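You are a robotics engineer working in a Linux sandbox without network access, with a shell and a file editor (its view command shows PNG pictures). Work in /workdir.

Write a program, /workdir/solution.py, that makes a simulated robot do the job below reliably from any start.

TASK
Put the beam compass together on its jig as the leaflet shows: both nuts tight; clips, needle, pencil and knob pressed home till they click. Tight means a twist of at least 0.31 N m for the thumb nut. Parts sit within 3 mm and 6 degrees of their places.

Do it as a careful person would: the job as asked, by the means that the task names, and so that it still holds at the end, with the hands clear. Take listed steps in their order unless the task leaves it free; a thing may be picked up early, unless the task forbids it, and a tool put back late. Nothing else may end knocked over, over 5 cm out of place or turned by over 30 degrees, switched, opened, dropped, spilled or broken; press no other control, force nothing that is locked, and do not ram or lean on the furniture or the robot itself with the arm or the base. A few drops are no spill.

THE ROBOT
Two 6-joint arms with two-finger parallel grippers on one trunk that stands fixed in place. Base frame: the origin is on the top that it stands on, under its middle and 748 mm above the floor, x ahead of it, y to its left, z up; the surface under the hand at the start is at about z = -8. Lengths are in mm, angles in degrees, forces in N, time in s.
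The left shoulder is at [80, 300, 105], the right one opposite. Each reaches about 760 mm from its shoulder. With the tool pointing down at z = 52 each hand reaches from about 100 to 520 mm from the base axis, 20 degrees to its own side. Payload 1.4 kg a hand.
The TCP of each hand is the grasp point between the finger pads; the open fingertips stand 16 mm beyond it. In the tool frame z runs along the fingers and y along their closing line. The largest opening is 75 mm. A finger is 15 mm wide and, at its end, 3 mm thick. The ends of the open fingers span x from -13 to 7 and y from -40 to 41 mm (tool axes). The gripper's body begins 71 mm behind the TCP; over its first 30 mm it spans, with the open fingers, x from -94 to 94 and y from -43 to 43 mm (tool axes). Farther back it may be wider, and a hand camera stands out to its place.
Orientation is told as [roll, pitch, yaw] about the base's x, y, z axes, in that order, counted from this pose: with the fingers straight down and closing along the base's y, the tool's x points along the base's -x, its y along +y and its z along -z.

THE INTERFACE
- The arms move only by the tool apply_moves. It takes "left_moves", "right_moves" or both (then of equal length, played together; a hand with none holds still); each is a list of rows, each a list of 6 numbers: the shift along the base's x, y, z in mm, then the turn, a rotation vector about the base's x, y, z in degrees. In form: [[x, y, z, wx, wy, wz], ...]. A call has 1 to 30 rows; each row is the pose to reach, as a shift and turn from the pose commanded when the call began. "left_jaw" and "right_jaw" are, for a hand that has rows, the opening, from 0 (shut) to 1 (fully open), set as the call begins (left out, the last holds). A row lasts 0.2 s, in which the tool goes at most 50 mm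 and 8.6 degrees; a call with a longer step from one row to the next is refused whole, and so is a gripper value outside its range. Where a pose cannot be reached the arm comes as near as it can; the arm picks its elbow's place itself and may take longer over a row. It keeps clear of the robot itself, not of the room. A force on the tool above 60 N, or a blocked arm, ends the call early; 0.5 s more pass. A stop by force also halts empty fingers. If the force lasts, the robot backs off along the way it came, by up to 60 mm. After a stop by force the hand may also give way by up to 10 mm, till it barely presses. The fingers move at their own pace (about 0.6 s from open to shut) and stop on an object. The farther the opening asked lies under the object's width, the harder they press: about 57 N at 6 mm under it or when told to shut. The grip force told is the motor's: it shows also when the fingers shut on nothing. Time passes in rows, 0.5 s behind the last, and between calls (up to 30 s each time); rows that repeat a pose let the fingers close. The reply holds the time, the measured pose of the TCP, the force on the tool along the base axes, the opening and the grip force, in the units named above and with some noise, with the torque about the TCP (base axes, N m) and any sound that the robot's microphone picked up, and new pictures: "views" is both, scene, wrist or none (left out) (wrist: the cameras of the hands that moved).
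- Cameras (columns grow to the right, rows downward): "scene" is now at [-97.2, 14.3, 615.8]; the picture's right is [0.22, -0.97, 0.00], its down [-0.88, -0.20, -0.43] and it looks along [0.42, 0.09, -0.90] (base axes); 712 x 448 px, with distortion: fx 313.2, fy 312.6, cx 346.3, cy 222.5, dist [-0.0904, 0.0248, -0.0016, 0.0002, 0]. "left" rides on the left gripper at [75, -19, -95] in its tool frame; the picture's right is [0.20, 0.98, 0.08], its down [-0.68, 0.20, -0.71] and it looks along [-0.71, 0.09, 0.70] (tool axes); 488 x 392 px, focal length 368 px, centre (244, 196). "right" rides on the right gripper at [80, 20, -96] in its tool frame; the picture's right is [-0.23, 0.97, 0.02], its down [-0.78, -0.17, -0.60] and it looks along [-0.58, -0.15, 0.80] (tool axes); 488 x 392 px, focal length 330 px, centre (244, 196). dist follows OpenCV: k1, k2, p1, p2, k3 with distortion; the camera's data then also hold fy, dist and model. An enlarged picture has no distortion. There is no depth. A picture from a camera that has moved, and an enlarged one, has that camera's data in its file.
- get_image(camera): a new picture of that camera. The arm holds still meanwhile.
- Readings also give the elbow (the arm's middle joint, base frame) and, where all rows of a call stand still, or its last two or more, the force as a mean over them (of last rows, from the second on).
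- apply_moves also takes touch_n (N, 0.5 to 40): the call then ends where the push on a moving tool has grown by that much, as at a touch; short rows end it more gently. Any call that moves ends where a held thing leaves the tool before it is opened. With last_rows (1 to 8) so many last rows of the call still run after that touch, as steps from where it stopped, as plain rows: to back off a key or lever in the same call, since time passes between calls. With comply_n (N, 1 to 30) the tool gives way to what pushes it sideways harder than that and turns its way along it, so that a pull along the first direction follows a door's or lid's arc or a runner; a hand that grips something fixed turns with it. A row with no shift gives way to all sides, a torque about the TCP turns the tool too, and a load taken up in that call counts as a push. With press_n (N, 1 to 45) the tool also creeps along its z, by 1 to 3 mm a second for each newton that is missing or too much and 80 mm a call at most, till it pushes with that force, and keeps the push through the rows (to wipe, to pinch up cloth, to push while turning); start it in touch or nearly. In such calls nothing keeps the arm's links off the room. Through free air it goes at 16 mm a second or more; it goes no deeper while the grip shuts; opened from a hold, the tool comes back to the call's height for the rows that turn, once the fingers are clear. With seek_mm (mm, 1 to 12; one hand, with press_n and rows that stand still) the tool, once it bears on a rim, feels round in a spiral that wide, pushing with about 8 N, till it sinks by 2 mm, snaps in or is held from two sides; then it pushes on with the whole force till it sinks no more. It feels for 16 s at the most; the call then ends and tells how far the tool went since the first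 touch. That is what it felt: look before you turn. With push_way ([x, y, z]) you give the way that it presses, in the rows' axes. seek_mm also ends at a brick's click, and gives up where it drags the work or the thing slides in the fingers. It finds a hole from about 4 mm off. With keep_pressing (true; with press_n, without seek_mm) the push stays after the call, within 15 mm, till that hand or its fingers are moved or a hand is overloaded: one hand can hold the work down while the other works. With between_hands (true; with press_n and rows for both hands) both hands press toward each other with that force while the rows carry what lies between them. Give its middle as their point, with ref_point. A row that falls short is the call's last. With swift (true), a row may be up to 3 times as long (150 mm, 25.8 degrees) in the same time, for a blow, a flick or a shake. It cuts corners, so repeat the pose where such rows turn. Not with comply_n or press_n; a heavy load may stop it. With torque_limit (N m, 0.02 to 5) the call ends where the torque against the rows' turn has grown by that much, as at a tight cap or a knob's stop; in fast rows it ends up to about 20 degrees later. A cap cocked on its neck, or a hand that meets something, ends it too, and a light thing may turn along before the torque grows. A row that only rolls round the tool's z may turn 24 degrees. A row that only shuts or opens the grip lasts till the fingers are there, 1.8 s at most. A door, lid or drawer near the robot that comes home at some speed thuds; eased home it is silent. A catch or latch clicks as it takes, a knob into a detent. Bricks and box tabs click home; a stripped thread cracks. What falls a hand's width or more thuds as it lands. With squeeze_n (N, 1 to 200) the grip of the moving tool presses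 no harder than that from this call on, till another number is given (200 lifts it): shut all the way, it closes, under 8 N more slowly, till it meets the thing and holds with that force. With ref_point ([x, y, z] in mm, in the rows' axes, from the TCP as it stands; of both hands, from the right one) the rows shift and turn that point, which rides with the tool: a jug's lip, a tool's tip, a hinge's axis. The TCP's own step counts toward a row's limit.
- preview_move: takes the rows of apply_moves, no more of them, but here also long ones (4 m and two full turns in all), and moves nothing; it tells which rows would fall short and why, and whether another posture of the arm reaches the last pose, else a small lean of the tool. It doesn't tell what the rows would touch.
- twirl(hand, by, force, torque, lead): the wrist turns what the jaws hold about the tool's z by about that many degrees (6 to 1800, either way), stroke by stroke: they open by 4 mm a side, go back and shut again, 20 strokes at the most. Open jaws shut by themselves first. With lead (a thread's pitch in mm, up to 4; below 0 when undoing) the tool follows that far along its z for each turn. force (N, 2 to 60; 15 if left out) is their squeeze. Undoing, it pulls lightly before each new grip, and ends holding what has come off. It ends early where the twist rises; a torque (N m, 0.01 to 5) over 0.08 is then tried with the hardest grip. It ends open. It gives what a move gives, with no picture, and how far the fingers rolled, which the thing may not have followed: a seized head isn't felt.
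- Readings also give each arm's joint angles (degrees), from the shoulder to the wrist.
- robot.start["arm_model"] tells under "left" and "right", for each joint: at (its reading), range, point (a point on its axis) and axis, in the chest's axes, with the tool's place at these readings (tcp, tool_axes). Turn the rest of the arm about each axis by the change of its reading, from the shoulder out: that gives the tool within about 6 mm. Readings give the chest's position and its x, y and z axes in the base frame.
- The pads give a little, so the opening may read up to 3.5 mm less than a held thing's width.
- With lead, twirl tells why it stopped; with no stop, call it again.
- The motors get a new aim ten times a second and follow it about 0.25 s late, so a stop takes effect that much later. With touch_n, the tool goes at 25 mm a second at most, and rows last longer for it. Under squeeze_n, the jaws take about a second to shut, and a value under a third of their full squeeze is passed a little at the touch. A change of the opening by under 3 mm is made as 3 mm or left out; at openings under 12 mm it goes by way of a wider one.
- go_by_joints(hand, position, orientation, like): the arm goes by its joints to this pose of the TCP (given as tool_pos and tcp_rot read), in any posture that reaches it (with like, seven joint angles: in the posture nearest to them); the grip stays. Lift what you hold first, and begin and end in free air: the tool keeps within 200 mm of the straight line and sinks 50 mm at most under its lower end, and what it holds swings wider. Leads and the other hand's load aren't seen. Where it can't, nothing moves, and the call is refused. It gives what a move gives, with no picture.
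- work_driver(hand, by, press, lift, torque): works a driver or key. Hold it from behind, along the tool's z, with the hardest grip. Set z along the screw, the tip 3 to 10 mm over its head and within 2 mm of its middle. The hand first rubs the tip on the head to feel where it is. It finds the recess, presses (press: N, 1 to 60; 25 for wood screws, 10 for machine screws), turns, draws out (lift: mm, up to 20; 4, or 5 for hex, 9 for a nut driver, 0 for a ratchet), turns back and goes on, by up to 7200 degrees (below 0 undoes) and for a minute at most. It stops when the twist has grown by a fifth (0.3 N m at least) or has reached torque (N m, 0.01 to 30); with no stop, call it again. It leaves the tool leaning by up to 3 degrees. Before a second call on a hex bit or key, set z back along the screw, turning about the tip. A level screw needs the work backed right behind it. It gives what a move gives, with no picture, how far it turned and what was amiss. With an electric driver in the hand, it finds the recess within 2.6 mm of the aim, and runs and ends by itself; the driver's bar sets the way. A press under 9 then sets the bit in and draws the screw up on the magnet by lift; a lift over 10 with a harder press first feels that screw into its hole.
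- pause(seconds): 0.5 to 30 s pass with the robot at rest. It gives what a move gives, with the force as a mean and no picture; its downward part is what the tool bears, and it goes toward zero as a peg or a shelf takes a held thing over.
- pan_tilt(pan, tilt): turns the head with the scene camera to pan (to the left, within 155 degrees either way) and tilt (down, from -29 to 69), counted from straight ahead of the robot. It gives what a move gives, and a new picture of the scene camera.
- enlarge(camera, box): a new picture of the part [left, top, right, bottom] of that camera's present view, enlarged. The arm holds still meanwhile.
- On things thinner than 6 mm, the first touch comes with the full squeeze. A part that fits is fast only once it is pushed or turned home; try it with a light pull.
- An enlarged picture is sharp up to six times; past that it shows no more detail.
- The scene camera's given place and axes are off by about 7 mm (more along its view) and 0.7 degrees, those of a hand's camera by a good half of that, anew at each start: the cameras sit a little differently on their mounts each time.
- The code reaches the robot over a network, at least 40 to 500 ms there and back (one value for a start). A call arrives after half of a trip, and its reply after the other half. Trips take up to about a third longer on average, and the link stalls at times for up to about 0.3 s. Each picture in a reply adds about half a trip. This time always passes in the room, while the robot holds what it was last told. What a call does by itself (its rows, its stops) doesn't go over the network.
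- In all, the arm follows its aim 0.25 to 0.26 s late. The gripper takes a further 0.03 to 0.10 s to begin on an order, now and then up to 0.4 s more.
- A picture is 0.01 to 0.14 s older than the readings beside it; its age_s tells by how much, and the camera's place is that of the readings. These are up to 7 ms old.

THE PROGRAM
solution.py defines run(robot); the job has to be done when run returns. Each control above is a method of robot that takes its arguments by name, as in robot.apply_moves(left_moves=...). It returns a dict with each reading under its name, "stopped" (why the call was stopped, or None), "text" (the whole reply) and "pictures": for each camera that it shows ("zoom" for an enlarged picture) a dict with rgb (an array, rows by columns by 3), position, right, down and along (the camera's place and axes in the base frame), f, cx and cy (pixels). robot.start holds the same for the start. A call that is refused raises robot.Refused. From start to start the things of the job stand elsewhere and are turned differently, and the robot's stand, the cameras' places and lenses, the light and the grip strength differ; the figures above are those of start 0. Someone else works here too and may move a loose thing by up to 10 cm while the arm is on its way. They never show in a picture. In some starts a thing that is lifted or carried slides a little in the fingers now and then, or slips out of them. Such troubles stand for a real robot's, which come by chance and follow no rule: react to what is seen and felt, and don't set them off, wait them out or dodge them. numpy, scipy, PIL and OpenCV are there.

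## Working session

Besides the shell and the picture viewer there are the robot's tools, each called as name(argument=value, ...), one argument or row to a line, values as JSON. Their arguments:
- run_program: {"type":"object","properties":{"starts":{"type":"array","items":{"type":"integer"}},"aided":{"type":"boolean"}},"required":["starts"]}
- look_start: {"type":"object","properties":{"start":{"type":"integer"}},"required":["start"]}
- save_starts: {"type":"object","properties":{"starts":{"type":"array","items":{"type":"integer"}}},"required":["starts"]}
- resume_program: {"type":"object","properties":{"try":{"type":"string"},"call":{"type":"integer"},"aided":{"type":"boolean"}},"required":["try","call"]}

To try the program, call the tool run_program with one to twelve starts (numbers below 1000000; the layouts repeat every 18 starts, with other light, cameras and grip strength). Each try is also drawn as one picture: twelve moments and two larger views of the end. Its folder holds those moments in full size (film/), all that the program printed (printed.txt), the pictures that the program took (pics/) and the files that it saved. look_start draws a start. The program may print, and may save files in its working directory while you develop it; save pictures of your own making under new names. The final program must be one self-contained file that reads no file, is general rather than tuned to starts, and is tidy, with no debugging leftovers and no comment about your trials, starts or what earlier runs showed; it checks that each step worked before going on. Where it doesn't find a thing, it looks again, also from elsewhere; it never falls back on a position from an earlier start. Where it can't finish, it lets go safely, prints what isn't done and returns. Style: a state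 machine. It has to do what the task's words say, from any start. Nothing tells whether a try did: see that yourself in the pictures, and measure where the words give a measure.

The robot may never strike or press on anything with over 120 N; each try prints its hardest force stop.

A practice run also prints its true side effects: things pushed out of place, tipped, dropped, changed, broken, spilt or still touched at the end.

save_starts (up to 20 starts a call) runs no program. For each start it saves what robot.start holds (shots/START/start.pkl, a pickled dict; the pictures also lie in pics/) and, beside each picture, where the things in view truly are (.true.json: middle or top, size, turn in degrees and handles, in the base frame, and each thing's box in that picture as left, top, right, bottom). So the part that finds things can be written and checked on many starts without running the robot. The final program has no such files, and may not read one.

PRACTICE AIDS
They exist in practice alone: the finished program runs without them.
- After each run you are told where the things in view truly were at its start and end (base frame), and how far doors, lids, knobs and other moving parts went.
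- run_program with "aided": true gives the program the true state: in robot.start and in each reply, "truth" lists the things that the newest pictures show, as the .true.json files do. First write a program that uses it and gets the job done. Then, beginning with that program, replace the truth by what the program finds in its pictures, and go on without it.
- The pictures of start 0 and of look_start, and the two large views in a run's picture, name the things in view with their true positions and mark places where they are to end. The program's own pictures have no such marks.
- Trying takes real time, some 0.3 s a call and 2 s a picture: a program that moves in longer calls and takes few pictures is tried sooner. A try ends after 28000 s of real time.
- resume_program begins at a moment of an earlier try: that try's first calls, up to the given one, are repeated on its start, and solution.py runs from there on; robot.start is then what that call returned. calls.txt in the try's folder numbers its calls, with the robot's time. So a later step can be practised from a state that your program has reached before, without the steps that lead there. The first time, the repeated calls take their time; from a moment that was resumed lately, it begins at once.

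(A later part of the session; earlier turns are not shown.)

```bash
cd /workdir; cat src/c_parts.py
```

```text
# --------------------------------------------------------------------------- the kit, in mm at its nominal size

def with_mirror(axis, *solids):
    return [*solids, *(solid.mirrored(axis) for solid in solids)]


def slab(xs, ys, zs, paint):
    """A board with eased upper edges."""
    return Solid([rectangle(xs, ys, zs[0]), rectangle(xs, ys, zs[1] - 0.85),
                  rectangle(xs - 0.85, (ys[0] + 0.85, ys[1] - 0.85), zs[1])], paint, rounded=True)


def jig_shape():
    solids = [slab(149.8, (-69.7, 39.5), (6.2, 21.8), "walnut")]
    solids += with_mirror(X, Solid([rectangle((130.7, 143.1), 9.9, 21.8), rectangle((130.7, 143.1), 9.9, 84),
                                    rectangle((135, 143.1), 9.9, 88)], "pine"))
    for x, paint in ((-75, "blue"), (75, "orange")):
        rim = (56.2, 63.2)
        solids += [box((x - 17.9, x + 17.9), 17.9, (21.8, 56.2), "pine"),
                   box((x - 17.9, x - 12.42), 12.42, rim, paint), box((x + 12.42, x + 17.9), 12.42, rim, paint),
                   *with_mirror(Y, box((x - 17.9, x + 17.9), (12.42, 17.9), rim, paint))]
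    return Shape(solids, spacing=1.2)


def head_shape(paint):
    def prong_ring(radius, z):
        angles = np.linspace(math.asin(3.28 / radius), math.pi - math.asin(3.28 / radius), 9)
        return np.c_[radius * np.cos(angles), radius * np.sin(angles), np.full(9, z)]

    prong = Solid([prong_ring(8.9, 21.5), prong_ring(8.9, 52.8), prong_ring(7.85, 55)], paint)
    return Shape([box(12, 12, (0, 21.5), paint), *with_mirror(Y, prong), box(5.9, (-25, -12), (9.4, 21.5), paint),
                  turned([(8.92, 3.2), (8.92, 21.5)], paint, (0, -30.1))],
                 [(circle(4.7, 21.5, (0, -30.1)), Z)], spacing=1)


def beam_shape():
    return Shape([box(130, 3, (0, 11.75), "steel"), box(104.5, 3, (11.75, 16), "steel"),
                  *with_mirror(X, box((119.45, 130), 3, (11.75, 16), "steel"))], spacing=1)


def pad_shape():
    return Shape([box(9.16, 2.95, (0, 8), "brass"), *with_mirror(X, box((9.16, 16), 7.05, (0, 8), "brass"))],
                 spacing=0.7)


def nut_shape():
    return Shape([turned([(16, 0), (16, 14)], "black", sides=32)],
                 [(circle(9.33, 14, sides=32), Z), (circle(9.33, 0, sides=32), -Z)], spacing=0.8)


def clip_shape():
    leg = Solid([rectangle(7, (4.46, 8), 0), rectangle(7, (3.26, 8), 1.2), rectangle(7, (3.26, 8), 10.2)], "red")
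    return Shape([box(6.8, 7.8, (10.2, 20), "red"), *with_mirror(Y, leg)], spacing=0.7)


def needle_shape():
    return Shape([turned([(0.2, 0), (3.4, 16), (3.4, 52.8)], "steel"), turned([(6, 52.8), (6, 96.7)], "steel"),
                  turned([(3.35, 96.7), (3.35, 108.6)], "steel")], spacing=1)


def pencil_shape():
    return Shape([turned([(0.2, 0), (3.34, 18.8), (3.34, 52.8)], "purple"), turned([(6, 52.8), (6, 95.7)], "brass"),
                  turned([(3.35, 95.7), (3.35, 119)], "purple")], spacing=1)


def knob_shape():
    return Shape([turned([(9, 0), (9, 12.9)], "brown"),
                  turned([(8.8, 12.9), (12, 16.1), (12, 24.2), (10, 27.8), (0.5, 29.5)], "brown", rounded=True)],
                 [(circle(4.7, 0), -Z)], spacing=0.8)


def beam_board_shape():
    cradle = [box((37.6, 61.6), (84.5, 95.1), (8, 17.3), "pine"), box((37.6, 46.1), (84.5, 95.1), (17.3, 26), "pine"),
              box((53.1, 61.6), (84.5, 95.1), (17.3, 26), "pine")]
    holders = [turned([(10.8, 8), (10.8, 64)], "pine", (x, -117.1)) for x in (-47.3, 3.2)]
    return Shape([slab(75, (-142.5, 142.5), (1, 8), "pine"), *holders, *with_mirror(Y, *cradle)], spacing=1.5)


@dataclass(eq=False)
class Kind:
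    """What is known of a sort of thing.

    rests: (turn, span) for each way in which it can lie, the span being the yaw after which it looks the same.
    grips: (point, closing axis, width, reach): the fingertips end so far beyond the point that they pinch.
    twins: turns about its middle that leave it looking the same; a round thing also may spin about its z.
    """
    shape: Shape
    rests: list
    grips: list = field(default_factory=list)
    twins: list = field(default_factory=list)
    round: bool = False
    scaled: bool = True

    def resting(self, turn, yaw, spot, size):
        """The pose in which the thing, so turned, has its middle over the spot and its lowest point at that height."""
        axes = rotation(Z * yaw) @ rotation(turn)
        offset = axes @ self.shape.middle * (1, 1, 0) + Z * (self.shape.corners @ axes[2]).min()
        return frame(np.asarray(spot) - offset * size, axes)


def all_round(height, width, reach, step=15):
    return [((0, 0, height), rotation(Z * yaw) @ Y, width, reach) for yaw in range(0, 180, step)]


def head_kind(paint):
    grips = [((0, 0, 42), rotation(Z * yaw) @ Y, 17.8, 12) for yaw in range(-60, 61, 15)]
    grips += [((0, 0, 42), X, 16.6, 12), ((0, 0, 15), X, 24, 6)]
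    rests = [(UPRIGHT, 360), ((0, 90, 0), 360), ((0, -90, 0), 360), ((-92, 0, 0), 360), ((140, 0, 0), 360)]
    return Kind(head_shape(paint), rests, grips)


UPRIGHT = (0, 0, 0)
JIG = Kind(jig_shape(), [(UPRIGHT, 360)])
BEAM_BOARD = Kind(beam_board_shape(), [(UPRIGHT, 360)])
LEAFLET = Kind(Shape([box(210, 148.5, (-3, 0), "paper")], spacing=5), [((62, 0, 0), 360)], scaled=False)
NEEDLE_HEAD, PENCIL_HEAD = head_kind("blue"), head_kind("orange")
BEAM = Kind(beam_shape(), [(UPRIGHT, 180), ((90, 0, 0), 360), ((180, 0, 0), 180)],
            [((x, 0, 9), Y, 6, 6.5) for x in (0, -20, 20)] + [((0, 0, 8), Z, 16, 2)], [(0, 0, 180)])
PAD = Kind(pad_shape(), [(UPRIGHT, 180), ((90, 0, 0), 180)], [((0, 0, 4.5), X, 32, 3.5)],
           [(0, 0, 180), (0, 180, 0), (180, 0, 0)])
NUT = Kind(nut_shape(), [(UPRIGHT, 1), ((30, 0, 0), 360), ((90, 0, 0), 180)], all_round(8, 32, 5.5),
           [(180, 0, 0)], round=True)
CLIP = Kind(clip_shape(), [((0, 90, 0), 360), ((90, 0, 0), 360), (UPRIGHT, 180), ((180, 0, 0), 180)],
            [((0, 0, 12), Y, 16, 4), ((0, 0, 14), X, 14, 4)], [(0, 0, 180)])
NEEDLE = Kind(needle_shape(), [(UPRIGHT, 1), ((90, 0, 0), 360)], all_round(80, 12, 10), round=True)
PENCIL = Kind(pencil_shape(), [(UPRIGHT, 1), ((90, 0, 0), 360)], all_round(80, 12, 10), round=True)
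KNOB = Kind(knob_shape(), [((84, 0, 0), 360), (UPRIGHT, 1), ((180, 0, 0), 1)], all_round(20, 24, 6), round=True)


# --------------------------------------------------------------------------- the robot's own body

FINGER_SECTIONS = (((-84, 6.3), (4.6, 28.6), -71), ((-54.75, 6.2), (2.57, 18.9), -39.5),
                   ((-29.5, 5.9), (0.61, 7.53), -11.55), ((-6.15, 5.84), (-0.2, 2.98), 14.5),
                   ((-4.6, 5), (0.5, 2.2), 15.8))
FINGERTIP, WIDEST_OPENING = 16.0, 75.0


def finger_solids(opening, side):
    rings = [(np.array(rectangle(*section)) + Y * opening / 2) * (1, side, 1) for section in FINGER_SECTIONS]
    return [Solid(pair, "black", rounded=True) for pair in zip(rings, rings[1:])]


FINGERS = {side: Shape(finger_solids(0, side), spacing=20) for side in (-1, 1)}
CAMERA_BODY = Shape([box(17, 17, (-30, -1), "black")], spacing=20)
ARM_BODY = {
    1: Shape([box(40, 40, (-30, 300), "paper")], spacing=50),
    2: Shape([box((-30, 275), 38, (15, 95), "paper")], spacing=50),
    3: Shape([box((-35, 70), 35, (-105, 30), "black")], spacing=50),
    6: Shape([box((-94, 14), 43, (-101, -71), "black"), turned([(33, -185), (33, -101)], "black", (-44, 0))],
             spacing=50),
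}
ARM_PROBES = {2: np.array([(x, 0, 60, 48) for x in (60, 120, 180, 245)]), 3: np.array([(20, 0, -65, 58)])}
MAST = Shape([turned([(55, -20), (55, 20)], "black", (20, 0)), box((-60, 48), 28, (0, 130), "black"),
              box((-220, 5), 28, (130, 700), "black")], spacing=100)
PEDESTAL = Shape([turned([(48, -125), (48, 43)], "black"), box(38, 102, (-125, -93), "black")], spacing=100)
```

```bash
cd /workdir; cat src/d_vision.py src/e_belief.py
```

```text
# --------------------------------------------------------------------------- finding shapes in pictures

PAINTS = {  # ranges of hue, saturation and brightness
    "red": ((-14, 10), (0.30, 1), (40, 999)),
    "orange": ((12, 32), (0.37, 1), (50, 999)),
    "blue": ((-142, -115), (0.18, 1), (15, 999)),
    "purple": ((-108, -75), (0.09, 0.3), (40, 999)),
    "brass": ((27, 50), (0.25, 0.55), (40, 999)),
    "brown": ((3, 26), (0.14, 0.36), (40, 150)),
    "walnut": ((8, 29), (0.18, 0.38), (50, 170)),
    "pine": ((20, 42), (0.10, 0.3), (90, 999)),
    "steel": ((-180, 180), (0, 0.07), (75, 999)),
    "black": ((-180, 180), (0, 0.1), (0, 58)),
    "paper": ((-180, 180), (0, 0.08), (140, 999)),
}
OPPONENT = np.float32([[0.33, 0.33, 0.33], [1, -1, 0], [-0.4, -0.4, 0.8]])
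CHROMA = np.float32([[1, -0.5, -0.5], [0, 0.866, -0.866], [1, 1, 1]])
DIRECTIONS = 8


def hue_saturation_brightness(rgb):
    a, b, total = cv2.split(cv2.transform(rgb, CHROMA))
    return np.degrees(np.arctan2(b, a)), cv2.magnitude(a, b) / (total + 12), np.maximum.reduce(cv2.split(rgb))


def likeness(colours, paint, glossy):
    """From 0 to 1: how well hue, saturation and brightness suit a paint, which gloss may wash out."""
    ranges, result = np.float32(PAINTS[paint]), 1
    if glossy:
        ranges = ranges * np.float32([[1, 1], [0.5, 1.2], [0.7, 1.5]]) + np.float32([[-14, 5], [0, 0.02], [0, 0]])
    for value, (low, high), ramp in zip(colours, ranges, (7, 0.06, 25)):
        result = result * np.clip(1 - np.maximum(low - value, value - high) / ramp, 0, 1)
    return result


class Picture:
    """A picture without distortion, balanced to the camera's white."""

    def __init__(self, camera, data, white, mount):
        self.camera, self.rgb, self.white = camera, data["rgb"], np.float32(white)
        self.mount, self.glossy = mount, camera in HANDS
        self.focal, self.centre = data["f"], np.array([data["cx"], data["cy"]]) - 0.5
        self.size = np.array(self.rgb.shape[1::-1])

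    def project(self, points):
        return points[..., :2] / np.maximum(points[..., 2:], 1) * self.focal + self.centre

    def slopes(self, points, directions, origin):
        """How far points move along directions in the picture as their shape shifts, and turns about the origin."""
        shift = np.c_[directions, -np.sum(directions * points[:, :2], axis=1) / points[:, 2]]
        shift *= self.focal / points[:, 2:]
        return np.c_[shift, np.radians(np.cross(points - origin, shift))]

    @lru_cache(maxsize=6)
    def blurred(self, step):
        return cv2.GaussianBlur(cv2.transform(np.float32(self.rgb), np.diag(1 / self.white)), (0, 0), 0.55 * step)

    @lru_cache(maxsize=2)
    def cues(self, step, paints):
        """Reduced maps, from 0 to 100: edges of each direction, then likeness to each paint, then unlikeness."""
        small = cv2.resize(self.blurred(step), None, fx=1 / step, fy=1 / step, interpolation=cv2.INTER_LINEAR)
        image = cv2.transform(small, OPPONENT)
        across, down = cv2.Sobel(image, -1, 1, 0) / 4, cv2.Sobel(image, -1, 0, 1) / 4
        xx, xy, yy = (cv2.transform(a * b, np.ones((1, 3))) / (image[..., 0] + 30) ** 2
                      for a, b in ((across, across), (across, down), (down, down)))
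        maps = []
        for angle in np.arange(DIRECTIONS) * math.pi / DIRECTIONS:
            cos, sin = math.cos(angle), math.sin(angle)
            energy = np.maximum(3 * (cos * cos * xx + 2 * cos * sin * xy + sin * sin * yy) - 2 * (xx + yy), 0)
            maps.append(energy / (energy + 0.15 ** 2))
        colours = hue_saturation_brightness(small)
        alike = [likeness(colours, paint, self.glossy) for paint in paints]
        return np.uint8(np.array(maps + alike + [1 - each for each in alike]) * 100)


class Outline:
    """The edge points of a shape that a picture should show, with their outward normals in the picture."""

    def __init__(self, picture, shape, pose, screens, most):
        index, contour = shape.edges_facing(inverse(pose)[:3, 3])
        points = carry(pose, shape.points[index])
        inside = np.all(np.abs(picture.project(points) - picture.size / 2) < picture.size / 2 - 4, axis=1)
        inside = np.flatnonzero(inside & (points[:, 2] > 25))
        chosen = tried = thinned(inside, 2 * most)
        chosen = chosen[~shape.hides(inverse(pose)[:3, 3], shape.points[index[chosen]])]
        unscreened = len(chosen)
        for screen, seen_from, grown in screens:
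            chosen = chosen[~screen.hides(seen_from[:3, 3], carry(seen_from, points[chosen]), grown)]
        self.share = len(inside) / max(len(index), 1) * len(chosen) / max(unscreened, 1)
        self.extent = len(chosen) * len(inside) / max(len(tried), 1) * shape.spacing
        chosen = thinned(chosen, most)
        index, self.contour, self.points = index[chosen], contour[chosen], points[chosen]
        self.pixels, self.paints = picture.project(self.points), shape.paints[index]
        along, outward = (picture.project(self.points + 0.1 * way @ pose[:3, :3].T) - self.pixels
                          for way in (shape.tangents[index], shape.face_a[index] + shape.face_b[index]))
        self.normals = unit(along[:, ::-1] * (-1, 1))
        self.normals[np.sum(self.normals * outward, axis=1) < 0] *= -1

    def __len__(self):
        return len(self.points)

    def steps_across(self, picture, reach):
        """Offsets and weights of the colour steps across each edge, and how well the colour inside each suits."""
        step = max(1.0, round(reach / 5) / 2)
        offsets = np.arange(-math.ceil(reach / step) - 3, math.ceil(reach / step) + 4) * step
        line = self.pixels[:, None] + offsets[:, None] * self.normals[:, None]
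        aside = 1.5 * step * (self.normals[:, ::-1] * (1, -1))[:, None]
        rows = [cv2.remap(picture.blurred(step), np.float32(line + k * aside), None, cv2.INTER_LINEAR,
                          borderMode=cv2.BORDER_REPLICATE) for k in (-1, 0, 1)]
        mean = sum(rows) / 3
        colours, suits = np.array(hue_saturation_brightness(mean)), np.zeros(mean.shape[:2])
        for paint in set(self.paints):
            suits[self.paints == paint] = likeness(colours[:, self.paints == paint], paint, picture.glossy)
        profile = cv2.transform(mean, OPPONENT)
        change = np.linalg.norm(profile[:, 3:-1] - profile[:, 1:-3], axis=2)
        sideways = np.linalg.norm(cv2.transform(rows[2] - rows[0], OPPONENT), axis=2)[:, 3:-3] / 1.5
        before, here, after = change[:, :-2], change[:, 1:-1], change[:, 2:]
        exact = np.clip((before - after) / np.minimum(2 * (before - 2 * here + after), -1e-6), -0.5, 0.5)
        energy = np.maximum(here ** 2 - 2 * sideways ** 2, 0) / (profile[:, 3:-3, 0] + 30) ** 2
        weights = ((here > before) & (here >= after)) * energy / (energy + 0.08 ** 2)
        mirrors = np.isin(self.paints, ("steel", "brass", "pine"))[:, None]
        weights *= 1 - np.where(mirrors, 0.4, 0.8) * (1 - suits[:, :-6])
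        return offsets[3:-3] + step * exact, weights, suits[:, :-6]


@dataclass
class Sighting:
    """A shape's pose before the camera, what the picture tells about it, and how well it bears it out."""
    pose: np.ndarray
    information: np.ndarray
    pull: np.ndarray
    edges: float
    colour: float
    share: float
    surprise: float

    @property
    def score(self):
        return self.edges * (0.6 + 0.4 * self.colour) - 0.003 * self.surprise


def grain(picture, shape, pose):
    """The size, in pixels, of the cells in which a shape is searched."""
    millimetres = np.clip(shape.radius / 14, 1.1, 2.5 if shape.radius < 200 else 5)
    return max(1.5, round(2 * millimetres * picture.focal / max(carry(pose, shape.middle)[2], shape.radius, 60)) / 2)


def slid(picture, pose, doubt, anchor, pixel):
    """The likeliest pose, given the doubt about it, that puts the anchor point on the pixel."""
    for _ in range(2):
        point = carry(pose, anchor)
        slopes = picture.slopes(np.array([point, point]), np.eye(2), pose[:3, 3])
        step = doubt @ slopes.T @ np.linalg.solve(slopes @ doubt @ slopes.T, pixel - picture.project(point))
        pose = moved(pose, step[:3], step[3:])
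    return pose


def search(picture, shape, poses, doubt, reach, screens=(), taken=()):
    """Slides each pose over the picture, by up to reach pixels, avoiding taken areas. Gives (score, pose), best first."""
    step = grain(picture, shape, poses[0])
    cells, paints = math.ceil(reach / step), sorted(set(shape.paints))
    maps = picture.cues(step, tuple(paints)).copy()
    for layer, area in itertools.product(maps, taken):
        cv2.fillConvexPoly(layer, cv2.convexHull(np.int32(area / step)), 20)
    maps = np.pad(maps, ((0, 0), (cells + 3,) * 2, (cells + 3,) * 2), constant_values=20)
    windows = np.lib.stride_tricks.sliding_window_view(maps, (2 * cells + 1,) * 2, axis=(1, 2))

    def mean_of(layer, pixels):
        column, row = np.int32((pixels + 0.5) / step + 3).T
        return windows[layer, row, column].sum(axis=0, dtype=np.uint16) / np.float32(100 * max(len(row), 1))

    found = []
    for pose in poses:
        outline = Outline(picture, shape, pose, screens, 100)
        if len(outline) < 12:
            continue
        direction = np.int32(np.round(np.arctan2(*outline.normals.T[::-1]) / math.pi * DIRECTIONS)) % DIRECTIONS
        rim = thinned(np.flatnonzero(outline.contour), 40)
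        layer, offset = DIRECTIONS + np.searchsorted(paints, outline.paints[rim]), 1.3 * step * outline.normals[rim]
        scores = (0.6 * mean_of(direction, outline.pixels) + 0.28 * mean_of(layer, outline.pixels[rim] - offset)
                  + 0.12 * mean_of(layer + len(paints), outline.pixels[rim] + offset))
        _, best, _, cell = cv2.minMaxLoc(scores)
        anchor = outline.points.mean(axis=0)
        pixel = picture.project(anchor) + (np.array(cell) - cells) * step
        found.append((best, slid(picture, pose, doubt, carry(inverse(pose), anchor), pixel)))
    return sorted(found, key=lambda each: -each[0])


def fit(picture, shape, pose, expected, doubt, screens=()):
    """Draws the shape's edges onto the picture's, starting at pose and held by the doubt about the expected pose."""
    stiffness = np.linalg.inv(doubt)
    widest = 2.2 * grain(picture, shape, pose)
    for reach in np.geomspace(max(widest, 4), max(widest / 8, 2.5), 4):
        outline = Outline(picture, shape, pose, screens, 250)
        if len(outline) < 12:
            return None
        offsets, weights, suits = outline.steps_across(picture, reach)
        per_mm = picture.focal / outline.points[:, 2].mean()
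        trust = np.where(outline.contour, 1, 0.5)
        trust *= min(outline.extent * per_mm / 8, len(outline), 40) / trust.sum()
        # The seventh unknown is how much fatter the thing looks than its model.
        slopes = np.c_[picture.slopes(outline.points, outline.normals, pose[:3, 3]), outline.contour]
        prior = np.pad(stiffness, (0, 1))
        prior[6, 6] = 1 / (0.2 + 0.04 * per_mm) ** 2
        noise, step, astray = 0.5 ** 2 + (0.08 * per_mm) ** 2, np.zeros(7), np.r_[step_between(expected, pose), 0]
        for width in np.geomspace(reach / 2, max(reach / 6, 0.7), 6):
            near = weights * np.exp(-0.5 * ((offsets - (slopes @ step)[:, None]) / width) ** 2)
            total = near.sum(axis=1) + 1e-9
            aim, backing = (near * offsets).sum(axis=1) / total, total / (total + 0.25) / 0.8
            weighed = slopes.T * backing * trust / max(noise, width ** 2 / 2)
            step = np.linalg.solve(weighed @ slopes + prior, weighed @ aim - prior @ astray)
        pose = moved(pose, step[:3], step[3:6])
    joint = weighed @ slopes
    information = joint[:6, :6] - np.outer(joint[:6, 6], joint[6, :6]) / (joint[6, 6] + prior[6, 6])
    astray = step_between(expected, pose)
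    colour = suits[np.arange(len(outline)), np.abs(offsets - (slopes @ step)[:, None]).argmin(axis=1)]
    return Sighting(pose, information, stiffness @ astray, np.average(backing, weights=trust),
                    np.average(colour, weights=trust), outline.share, astray @ stiffness @ astray)


def track(picture, shape, expected, doubt, screens):
    """The best sighting of a shape near its expected pose, or None where too little of it is in view."""
    outline = Outline(picture, shape, expected, screens, 60)
    if len(outline) < 12:
        return None
    anchor, step = outline.points.mean(axis=0), grain(picture, shape, expected)
    shift = picture.slopes(np.array([anchor, anchor]), np.eye(2), expected[:3, 3])
    reach = 3.5 * math.sqrt(np.linalg.eigvalsh(shift @ doubt @ shift.T)[-1])
    rest = doubt - doubt @ shift.T @ np.linalg.solve(shift @ doubt @ shift.T, shift @ doubt)
    slopes = picture.slopes(outline.points, outline.normals, expected[:3, 3])
    warps = np.sqrt(np.abs(np.linalg.eigvals(rest @ slopes.T @ slopes / len(slopes))))
    starts = [expected]
    if reach > 1.5 * step or warps.max() > 0.5 * step:
        count = int(min(np.prod(1 + 2.5 * warps / step), 60))
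        draws = np.random.default_rng(0).multivariate_normal(np.zeros(6), 1.5 * rest, count, check_valid="ignore")
        poses = [expected] + [moved(expected, draw[:3], draw[3:]) for draw in draws]
        starts += [pose for _, pose in search(picture, shape, poses, doubt, min(reach, 40 * step), screens)[:2]]
    sightings = [fit(picture, shape, start, expected, doubt, screens) for start in starts]
    return max(filter(None, sightings), key=lambda each: each.score, default=None)


# --------------------------------------------------------------------------- where everything is believed to be

LINK_MASSES = ((1, 1.47, (0, 0, 132)), (2, 0.98, (122, 0, 54)), (3, 0.47, (0, 0, -55)), (4, 0.4, (0, 0, 0)),
               (5, 0.7, (0, 0, -75)))
BACKLASH = np.array([0.14, 0.02, 0.02, 0.05, 0.07, 0.1])
JOINT_PLAY = np.array([0.08, 0.05, 0.06, 0.1, 0.12, 0.16])


@dataclass(eq=False)
class Thing:
    """A thing's pose counts from its carrier: a hand, another thing, or with none the base frame."""
    name: str
    kind: Kind
    carrier: object = None
    pose: np.ndarray = None


def spread(shift, turn):
    """Covariance of a pose from standard deviations in mm and degrees, each one number or three."""
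    return np.diag(np.r_[np.broadcast_to(shift, 3), np.broadcast_to(turn, 3)] ** 2.0)


def twists(pose):
    """Maps a small shift and turn in the pose's own axes to the same motion about the base frame's origin."""
    axes, matrix = pose[:3, :3], np.zeros((6, 6))
    matrix[:3, :3] = matrix[3:, 3:] = axes
    matrix[:3, 3:] = np.radians(np.cross(pose[:3, 3], axes.T).T)
    return matrix


def joint_loads(hand, joints):
    """The torque of the arm's weight about each joint, in N m."""
    frames, loads = link_frames(hand, joints), np.zeros(np.shape(joints))
    axes = joint_axes(frames)
    for link, mass, middle in LINK_MASSES:
        lever = (frames[..., link, :3, :] @ (*middle, 1))[..., None, :] - frames[..., :6, :3, 3]
        torques = 0.00981 * mass * (axes[..., 1] * lever[..., 0] - axes[..., 0] * lever[..., 1])
        loads[..., :link + 1] += torques[..., :link + 1]
    return loads


def turned_spread(axes, covariance):
    both = np.kron(np.eye(2), axes)
    return both @ covariance @ both.T


class Belief:
    """One Kalman filter over the kit's size, the errors of the arms and cameras, and the poses of all things."""

    def __init__(self, things):
        self.things, self.slots, self.joints, self.links, self.placed = things, {}, {}, {}, {}
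        unknowns = [("scale", [0.045], 1), ("scene", [5, 5, 9, 0.6, 0.6, 0.6], 0)]
        for hand in HANDS:
            unknowns += [((hand, "foot"), [5, 5, 5, 0.8, 0.8, 0.1], 0), ((hand, "joints"), [1.5, 1.5, 2, 3, 2, 3], 0),
                         ((hand, "sag"), [0, 0.06, 0.08, 0.3, 0.4, 0], [0, 0.05, 0.1, 0.2, 0.7, 0]),
                         ((hand, "play"), JOINT_PLAY, 0), ((hand, "camera"), [2.6, 2.6, 4.6, 0.35, 0.35, 0.35], 0)]
        for thing in things:
            unknowns += [(thing, np.ones(6), 0), ((thing, "size"), [0.001 + 0.08 / thing.kind.shape.radius], 0)]
        self.values = np.concatenate([np.broadcast_to(value, len(sigma)) for _, sigma, value in unknowns]) * 1.0
        self.covariance = np.diag(np.concatenate([sigma for _, sigma, _ in unknowns]) ** 2)
        for (name, sigma, _), end in zip(unknowns, np.cumsum([len(sigma) for _, sigma, _ in unknowns])):
            self.slots[name] = slice(end - len(sigma), end)

    @property
    def scale(self):
        return self.values[0]

    def size(self, thing):
        return self.scale if thing.kind.scaled else 1.0

    def located(self):
        return [thing for thing in self.things if thing.pose is not None]

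    def loosen(self, name, covariance):
        self.covariance[self.slots[name], self.slots[name]] += covariance

    def read_joints(self, hand, joints):
        """Takes new joint readings. The farther the arm went, the more of its small errors are forgotten."""
        travel = np.abs(joints - self.joints.get(hand, joints))
        self.joints[hand], self.placed = joints, {}
        self.links[hand] = np.clip(self.links.get(hand, joints), joints - BACKLASH, joints + BACKLASH)
        slot, kept = self.slots[hand, "play"], 0.95 * np.exp(-travel / 0.7 - travel.max() / 30)
        self.values[slot] *= kept
        self.covariance[slot] *= kept[:, None]
        self.covariance[:, slot] *= kept
        self.loosen((hand, "play"), np.diag((1 - kept ** 2) * JOINT_PLAY ** 2))
        self.loosen((hand, "joints"), np.diag(travel * 0.006 ** 2))
        self.loosen((hand, "foot"), spread(0.02, 0.001) * travel.max())

    def corrected(self, pose, slopes, name):
        """A pose with one of the filter's corrections applied, and its twist per unit of each unknown."""
        slot, slopes = self.slots[name], slopes + np.zeros((6, len(self.values)))
        pose = pose @ frame(self.values[slot][:3], self.values[slot][3:])
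        slopes[:, slot] = twists(pose)
        return pose, slopes

    def joint_errors(self, hand, joints):
        offset, sag, play = (self.values[self.slots[hand, name]] for name in ("joints", "sag", "play"))
        return offset + sag * joint_loads(hand, joints) + play

    def footing(self, hand):
        """The motion that takes an arm from where it is meant to stand to where it does, with slopes."""
        foot, slopes = self.corrected(frame(ARM_FOOT[hand]), 0, (hand, "foot"))
        return foot @ frame(-ARM_FOOT[hand]), slopes

    def frames(self, hand, joints):
        """The true frames of the links and the tool at these joint readings."""
        return self.footing(hand)[0] @ link_frames(hand, joints + self.joint_errors(hand, joints))

    def true_tool(self, hand, joints):
        frames, slopes = self.frames(hand, joints), self.footing(hand)[1]
        for name, factor in (("joints", 1), ("play", 1), ("sag", joint_loads(hand, joints))):
            slopes[:, self.slots[hand, name]] = joint_slopes(frames, 0) * factor
        return frames[6], slopes

    def place(self, what):
        """Pose and slopes of a hand's tool or of a thing."""
        if what not in self.placed:
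            if what is None:
                self.placed[what] = np.eye(4), np.zeros((6, len(self.values)))
            elif what in HANDS:
                self.placed[what] = self.true_tool(what, self.links[what])
            else:
                pose, slopes = self.place(what.carrier)
                self.placed[what] = self.corrected(pose @ what.pose, slopes, what)
        return self.placed[what]

    def pose(self, what):
        return self.place(what)[0]

    def camera(self, name, mount):
        """Pose and slopes of a camera; its mount is the pose that is read, on the tool or in the base frame."""
        if name == "scene":
            return self.corrected(mount, 0, name)
        pose, slopes = self.place(name)
        return self.corrected(pose @ mount, slopes, (name, "camera"))

    def joints_to_reach(self, hand, goals):
        """The joint readings at which the tool truly stands at the goals, and how far they are from their limits."""
        joints, stretch = joints_for(hand, inverse(self.footing(hand)[0]) @ goals)
        joints = joints - self.joint_errors(hand, joints - self.values[self.slots[hand, "joints"]])
        margins = np.minimum(joints - JOINT_RANGE[:, 0], JOINT_RANGE[:, 1] - joints).min(axis=-1)
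        return joints, np.minimum(margins, stretch / 2)

    def put(self, thing, pose, covariance, carrier=None):
        """Starts afresh with a thing; pose and covariance are in the carrier's axes."""
        slot = self.slots[thing]
        thing.carrier, thing.pose, self.placed = carrier, pose, {}
        self.values[slot] = self.covariance[slot] = self.covariance[:, slot] = 0
        self.loosen(thing, turned_spread(pose[:3, :3].T, covariance))

    def hand_over(self, thing, carrier):
        """Lets a thing ride with another carrier from now on."""
        (pose, slopes), (base, base_slopes) = self.place(thing), self.place(carrier)
        change = np.eye(len(self.values))
        change[self.slots[thing]] = np.linalg.solve(twists(pose), slopes - base_slopes)
        self.covariance = change @ self.covariance @ change.T
        self.values[self.slots[thing]] = 0
        thing.carrier, thing.pose, self.placed = carrier, inverse(base) @ pose, {}

    def relative(self, viewer, what):
        """A thing or tool as seen from a viewer's pose and slopes, in units of its nominal size, with slopes."""
        (eye, eye_slopes), (pose, slopes) = viewer, self.place(what)
        seen = inverse(eye) @ pose
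        slopes = np.linalg.solve(twists(frame(pose[:3, 3], eye[:3, :3])), slopes - eye_slopes)
        if what not in HANDS:
            size = self.size(what) + self.values[self.slots[what, "size"]]
            seen[:3, 3] /= size
            slopes[:3, self.slots[what, "size"].start] -= seen[:3, 3]
            slopes[:3, self.slots["scale"].start] -= seen[:3, 3] * what.kind.scaled
            slopes[:3] /= size
        return seen, slopes

    def doubt(self, slopes):
        return slopes @ self.covariance @ slopes.T

    def absorb(self, predict, sighting):
        """Takes in a sighting; predict gives the pose that it is about, with slopes, by the present values."""
        soften = np.linalg.inv(np.eye(6) + sighting.information @ spread(0.05, 0.03))
        information, pull, before = soften @ sighting.information, soften @ sighting.pull, self.values
        for _ in range(3):
            seen, slopes = predict()
            gain = self.covariance @ slopes.T @ np.linalg.inv(np.eye(6) + information @ self.doubt(slopes))
            news = step_between(seen, sighting.pose) + slopes @ (self.values - before)
            values = before + gain @ (information @ news + pull)
            change, self.values, self.placed = np.abs(values - self.values).max(), values, {}
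            if change < 0.5:
                break
        self.covariance = self.covariance - gain @ information @ slopes @ self.covariance
        self.covariance = (self.covariance + self.covariance.T) / 2
        for thing in self.located():
            slot = self.slots[thing]
            thing.pose = thing.pose @ frame(self.values[slot][:3], self.values[slot][3:])
            self.values[slot] = 0
```

```bash
cd /workdir; cat src/f_eyes.py
```

```text
# --------------------------------------------------------------------------- looking

CELL = 200
CELLS = [np.array([x, y, 0.0]) for x in (200, 400, 600) for y in range(-500, 701, CELL)]
SURE, SEEN = 0.66, 0.5


def camera_pose(data):
    left, _, right = np.linalg.svd(np.c_[data["right"], data["down"], data["along"]])
    return frame(data["position"], left @ right)


def white_of(rgb):
    """The camera's colour cast, from the greyish pixels of a picture."""
    pixels, white = np.float32(rgb[::4, ::4]), np.ones(3, np.float32)
    for limit in (0.1, 0.05, 0.04):
        _, saturation, brightness = hue_saturation_brightness(pixels / white)
        grey = pixels[(saturation < limit) & (brightness > 65) & (brightness < 235)]
        if len(grey) > 200:
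            white = np.median(grey / grey.mean(axis=1, keepdims=True), axis=0)
    return white


class Eyes:
    """Takes pictures, finds things in them and tells the belief."""

    def __init__(self, link, belief):
        self.link, self.belief, self.tiles = link, belief, {}
        self.lens = dict(link.reading["pictures"])
        self.white = {camera: white_of(data["rgb"]) for camera, data in self.lens.items()}
        self.mount = {hand: inverse(link.tool(hand)) @ camera_pose(self.lens[hand]) for hand in HANDS}
        self.mount["scene"] = camera_pose(self.lens["scene"])

    def turn_head(self, point):
        offset = point - self.mount["scene"][:3, 3]
        pan, tilt = np.degrees([math.atan2(offset[1], offset[0]), math.atan2(-offset[2], length(offset[:2]))])
        self.lens["scene"] = self.link.call("pan_tilt", pan=float(pan), tilt=float(min(tilt, 66)))["pictures"]["scene"]
        self.mount["scene"] = camera_pose(self.lens["scene"])

    def balance(self, camera):
        self.white[camera] = white_of(self.link.call("get_image", camera=camera)["pictures"][camera]["rgb"])

    def pixels(self, camera, points):
        """Where points lie in a camera's plain picture, and its pixels per mm there."""
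        lens = self.lens[camera]
        seen = carry(inverse(self.belief.camera(camera, self.mount[camera])[0]), np.atleast_2d(points))
        depth = np.maximum(seen[:, 2:], 30)
        flat = seen[:, :2] / depth
        (k1, k2), square = lens.get("dist", (0, 0))[:2], np.minimum(np.sum(flat ** 2, axis=1, keepdims=True), 2)
        return flat * (1 + k1 * square + k2 * square ** 2) * lens["f"] + (lens["cx"], lens["cy"]), lens["f"] / depth

    def snap(self, camera, points, border):
        """An enlarged picture of the points, with a border of so many mm."""
        size = np.array(self.lens[camera]["rgb"].shape[1::-1])
        pixels, per_mm = self.pixels(camera, points)
        if camera == "scene" and np.any(np.abs(pixels - size / 2) + border * per_mm > size / 2):
            self.turn_head(np.atleast_2d(points).mean(axis=0))
            pixels, per_mm = self.pixels(camera, points)
        low, high = np.clip([(pixels - border * per_mm).min(axis=0), (pixels + border * per_mm).max(axis=0)], 0, size)
        half = size / 2 * np.clip(((high - low) / size).max(), 1 / 6, 1)
        middle = np.clip((low + high) / 2, half, size - half)
        reply = self.link.call("enlarge", camera=camera, box=[round(v) for v in np.r_[middle - half, middle + half]])
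        return Picture(camera, reply["pictures"]["zoom"], self.white[camera], self.mount[camera])

    def viewer(self, picture):
        return self.belief.camera(picture.camera, picture.mount)

    def body(self, hand):
        """(shape, pose) of the pieces of an arm, the fingers first."""
        tool, frames = self.belief.pose(hand), self.belief.frames(hand, self.belief.links[hand])
        pieces = [(shape, tool @ frame(Y * side * self.link.opening(hand) / 2)) for side, shape in FINGERS.items()]
        pieces += [(shape, tool if link == 6 else frames[link]) for link, shape in ARM_BODY.items()]
        return pieces + [(CAMERA_BODY, tool @ self.mount[hand])]

    def screens(self, picture, thing, pose):
        """What may stand between the camera and a thing that has this pose before it."""
        eye, size = inverse(self.viewer(picture)[0]), self.belief.size(thing)
        bodies = [(other.kind.shape, self.belief.pose(other), self.belief.size(other), 0.5)
                  for other in self.belief.located() if other is not thing]
        for hand in HANDS:
            own = hand == picture.camera
            bodies += [(shape, place, 1, (0.7 if own else 1.5) if k < 2 else 5)
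                       for k, (shape, place) in enumerate(self.body(hand)[:2 if own else None])]
        target, screens = carry(pose, thing.kind.shape.middle) * size, []
        for shape, place, scale, grown in bodies:
            seen = eye @ place
            middle = carry(seen, shape.middle * scale)
            nearest = target * np.clip(middle @ target / (target @ target), 0, 1)
            if length(middle - nearest) < shape.radius * scale + thing.kind.shape.radius * size + 15:
                screens.append((shape, np.diag([1 / scale] * 3 + [1]) @ inverse(seen) @ np.diag([size] * 3 + [1]), grown))
        return screens

    def corners(self, thing):
        return carry(self.belief.pose(thing), thing.kind.shape.corners * self.belief.size(thing))

    def sight(self, picture, thing, slack=(0.1, 0.05)):
        expected, slopes = self.belief.relative(self.viewer(picture), thing)
        doubt = self.belief.doubt(slopes) + spread(*slack)
        return track(picture, thing.kind.shape, expected, doubt, self.screens(picture, thing, expected))

    def observe(self, picture, thing):
        """Looks for a thing near where it is believed to be. True if seen, False if missing, None if out of sight."""
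        sighting = self.sight(picture, thing)
        if sighting is None or sighting.share * thing.kind.shape.radius < 2.5:
            return None
        if sighting.score < SURE:
            slack = 3, min(6, 200 / thing.kind.shape.radius)
            shifted = self.sight(picture, thing, slack)
            if shifted and shifted.score > max(sighting.score, SEEN) + 0.08:
                self.belief.loosen(thing, spread(*slack))
                sighting = shifted
        if sighting.score < SEEN:
            return False if sighting.share > 0.3 else None
        self.belief.absorb(lambda: self.belief.relative(self.viewer(picture), thing), sighting)
        return True

    def look(self, camera, things, points=None, border=15):
        """Takes one picture of the points, or else of the things, and observes each thing."""
        points = np.vstack([self.corners(thing) for thing in things]) if points is None else points
        picture = self.snap(camera, points, border)
        return [self.observe(picture, thing) for thing in things]

    def look_at_fingers(self, hand):
        """Learns how a hand's camera sits on it, from the fingers in its picture."""
        opening = self.link.opening(hand)
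        shape = Shape(finger_solids(opening, 1) + finger_solids(opening, -1), spacing=1)
        tips = [(0, side * opening / 2, z) for side in (-1, 1) for z in (-20, FINGERTIP)]
        picture = self.snap(hand, carry(self.belief.pose(hand), tips), 14)
        expected, slopes = self.belief.relative(self.viewer(picture), hand)
        sighting = track(picture, shape, expected, self.belief.doubt(slopes) + spread(0.1, 0.05), [])
        if sighting is None or sighting.edges < SEEN:
            return False
        self.belief.absorb(lambda: self.belief.relative(self.viewer(picture), hand), sighting)
        return True

    def tile(self, cell, radius):
        if (*cell[:2], radius) not in self.tiles:
            self.tiles[(*cell[:2], radius)] = self.snap("scene", cell, radius)
        return self.tiles[(*cell[:2], radius)]

    def guesses(self, picture, thing, spot, rests, reach, screened):
        """(score, pose in the base frame) of the ways in which a thing may lie near a spot, best first."""
        kind, eye = thing.kind, self.viewer(picture)[0]
        unsure = kind.scaled and self.belief.covariance[0, 0] > 0.02 ** 2
        taken = [picture.project(carry(inverse(eye), self.corners(other)))
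                 for other in self.belief.located() if other.kind is kind and other is not thing]
        doubt, found = turned_spread(eye[:3, :3].T, spread((1, 1, 0.01), 0.001)), []
        for size, (turn, span) in itertools.product((0.95, 1, 1.05) if unsure else (self.belief.size(thing),), rests):
            yaws = np.arange(0, span, np.clip(450 / kind.shape.radius, 3, 15))
            poses = [inverse(eye) @ kind.resting(turn, yaw, spot, size) for yaw in yaws]
            poses = [frame(pose[:3, 3] / size, pose[:3, :3]) for pose in poses]
            screens = self.screens(picture, thing, poses[0]) if screened else []
            pixels = reach * picture.focal / carry(inverse(eye), spot)[2]
            found += [(score, eye @ frame(pose[:3, 3] * size, pose[:3, :3]))
                      for score, pose in search(picture, kind.shape, poses, doubt, pixels, screens, taken)[:4]]
        return sorted(found, key=lambda each: -each[0])

    def examine(self, thing, pose, floor):
        """Takes a close look at a guess. Gives the best score, with the picture and the starting pose that had it."""
        shape, large = thing.kind.shape, thing.kind.shape.radius > 100
        picture = self.snap("scene", carry(pose, shape.corners), 30)
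        spot = np.r_[carry(pose, shape.middle)[:2], floor]
        starts = [pose] + [start for _, start in self.guesses(picture, thing, spot, thing.kind.rests, 18, not large)[:5]]
        results = []
        for start in starts:
            self.suppose(thing, start)
            sighting = self.sight(picture, thing)
            results.append((sighting.score if sighting and sighting.share > 0.3 else 0, picture, start))
        thing.pose = None
        return max(results, key=lambda each: each[0])

    def suppose(self, thing, pose):
        tilt = min(8, 300 / thing.kind.shape.radius)
        self.belief.put(thing, pose, spread((10, 10, 6), tilt if thing.kind.grips else (0.05, 0.05, 3)))

    def find(self, thing, near, floor):
        """Searches the table for a thing, beginning near a point. floor is about the height of its underside."""
        thing.pose, rests = None, thing.kind.rests
        radius, weak, results = 170 if thing.kind.shape.radius < 100 else 280, [], [(0, None, None)]
        cells = sorted(CELLS, key=lambda cell: length((cell - near)[:2]))
        for cell, rest in sorted(itertools.product(range(len(cells)), range(len(rests))), key=lambda k: k[0] + 4 * k[1]):
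            spot = cells[cell] + Z * floor
            for score, pose in self.guesses(self.tile(spot, radius), thing, spot, [rests[rest]], 0.7 * CELL, False)[:1]:
                if score > 0.6:
                    results.append(self.examine(thing, pose, floor))
                else:
                    weak.append((score, pose))
            if results[-1][0] > SURE:
                break
        else:
            results += [self.examine(thing, pose, floor) for _, pose in sorted(weak, key=lambda each: -each[0])[:6]]
        score, picture, start = max(results, key=lambda each: each[0])
        if score < SEEN + 0.05:
            return False
        self.suppose(thing, start)
        return self.observe(picture, thing)
```

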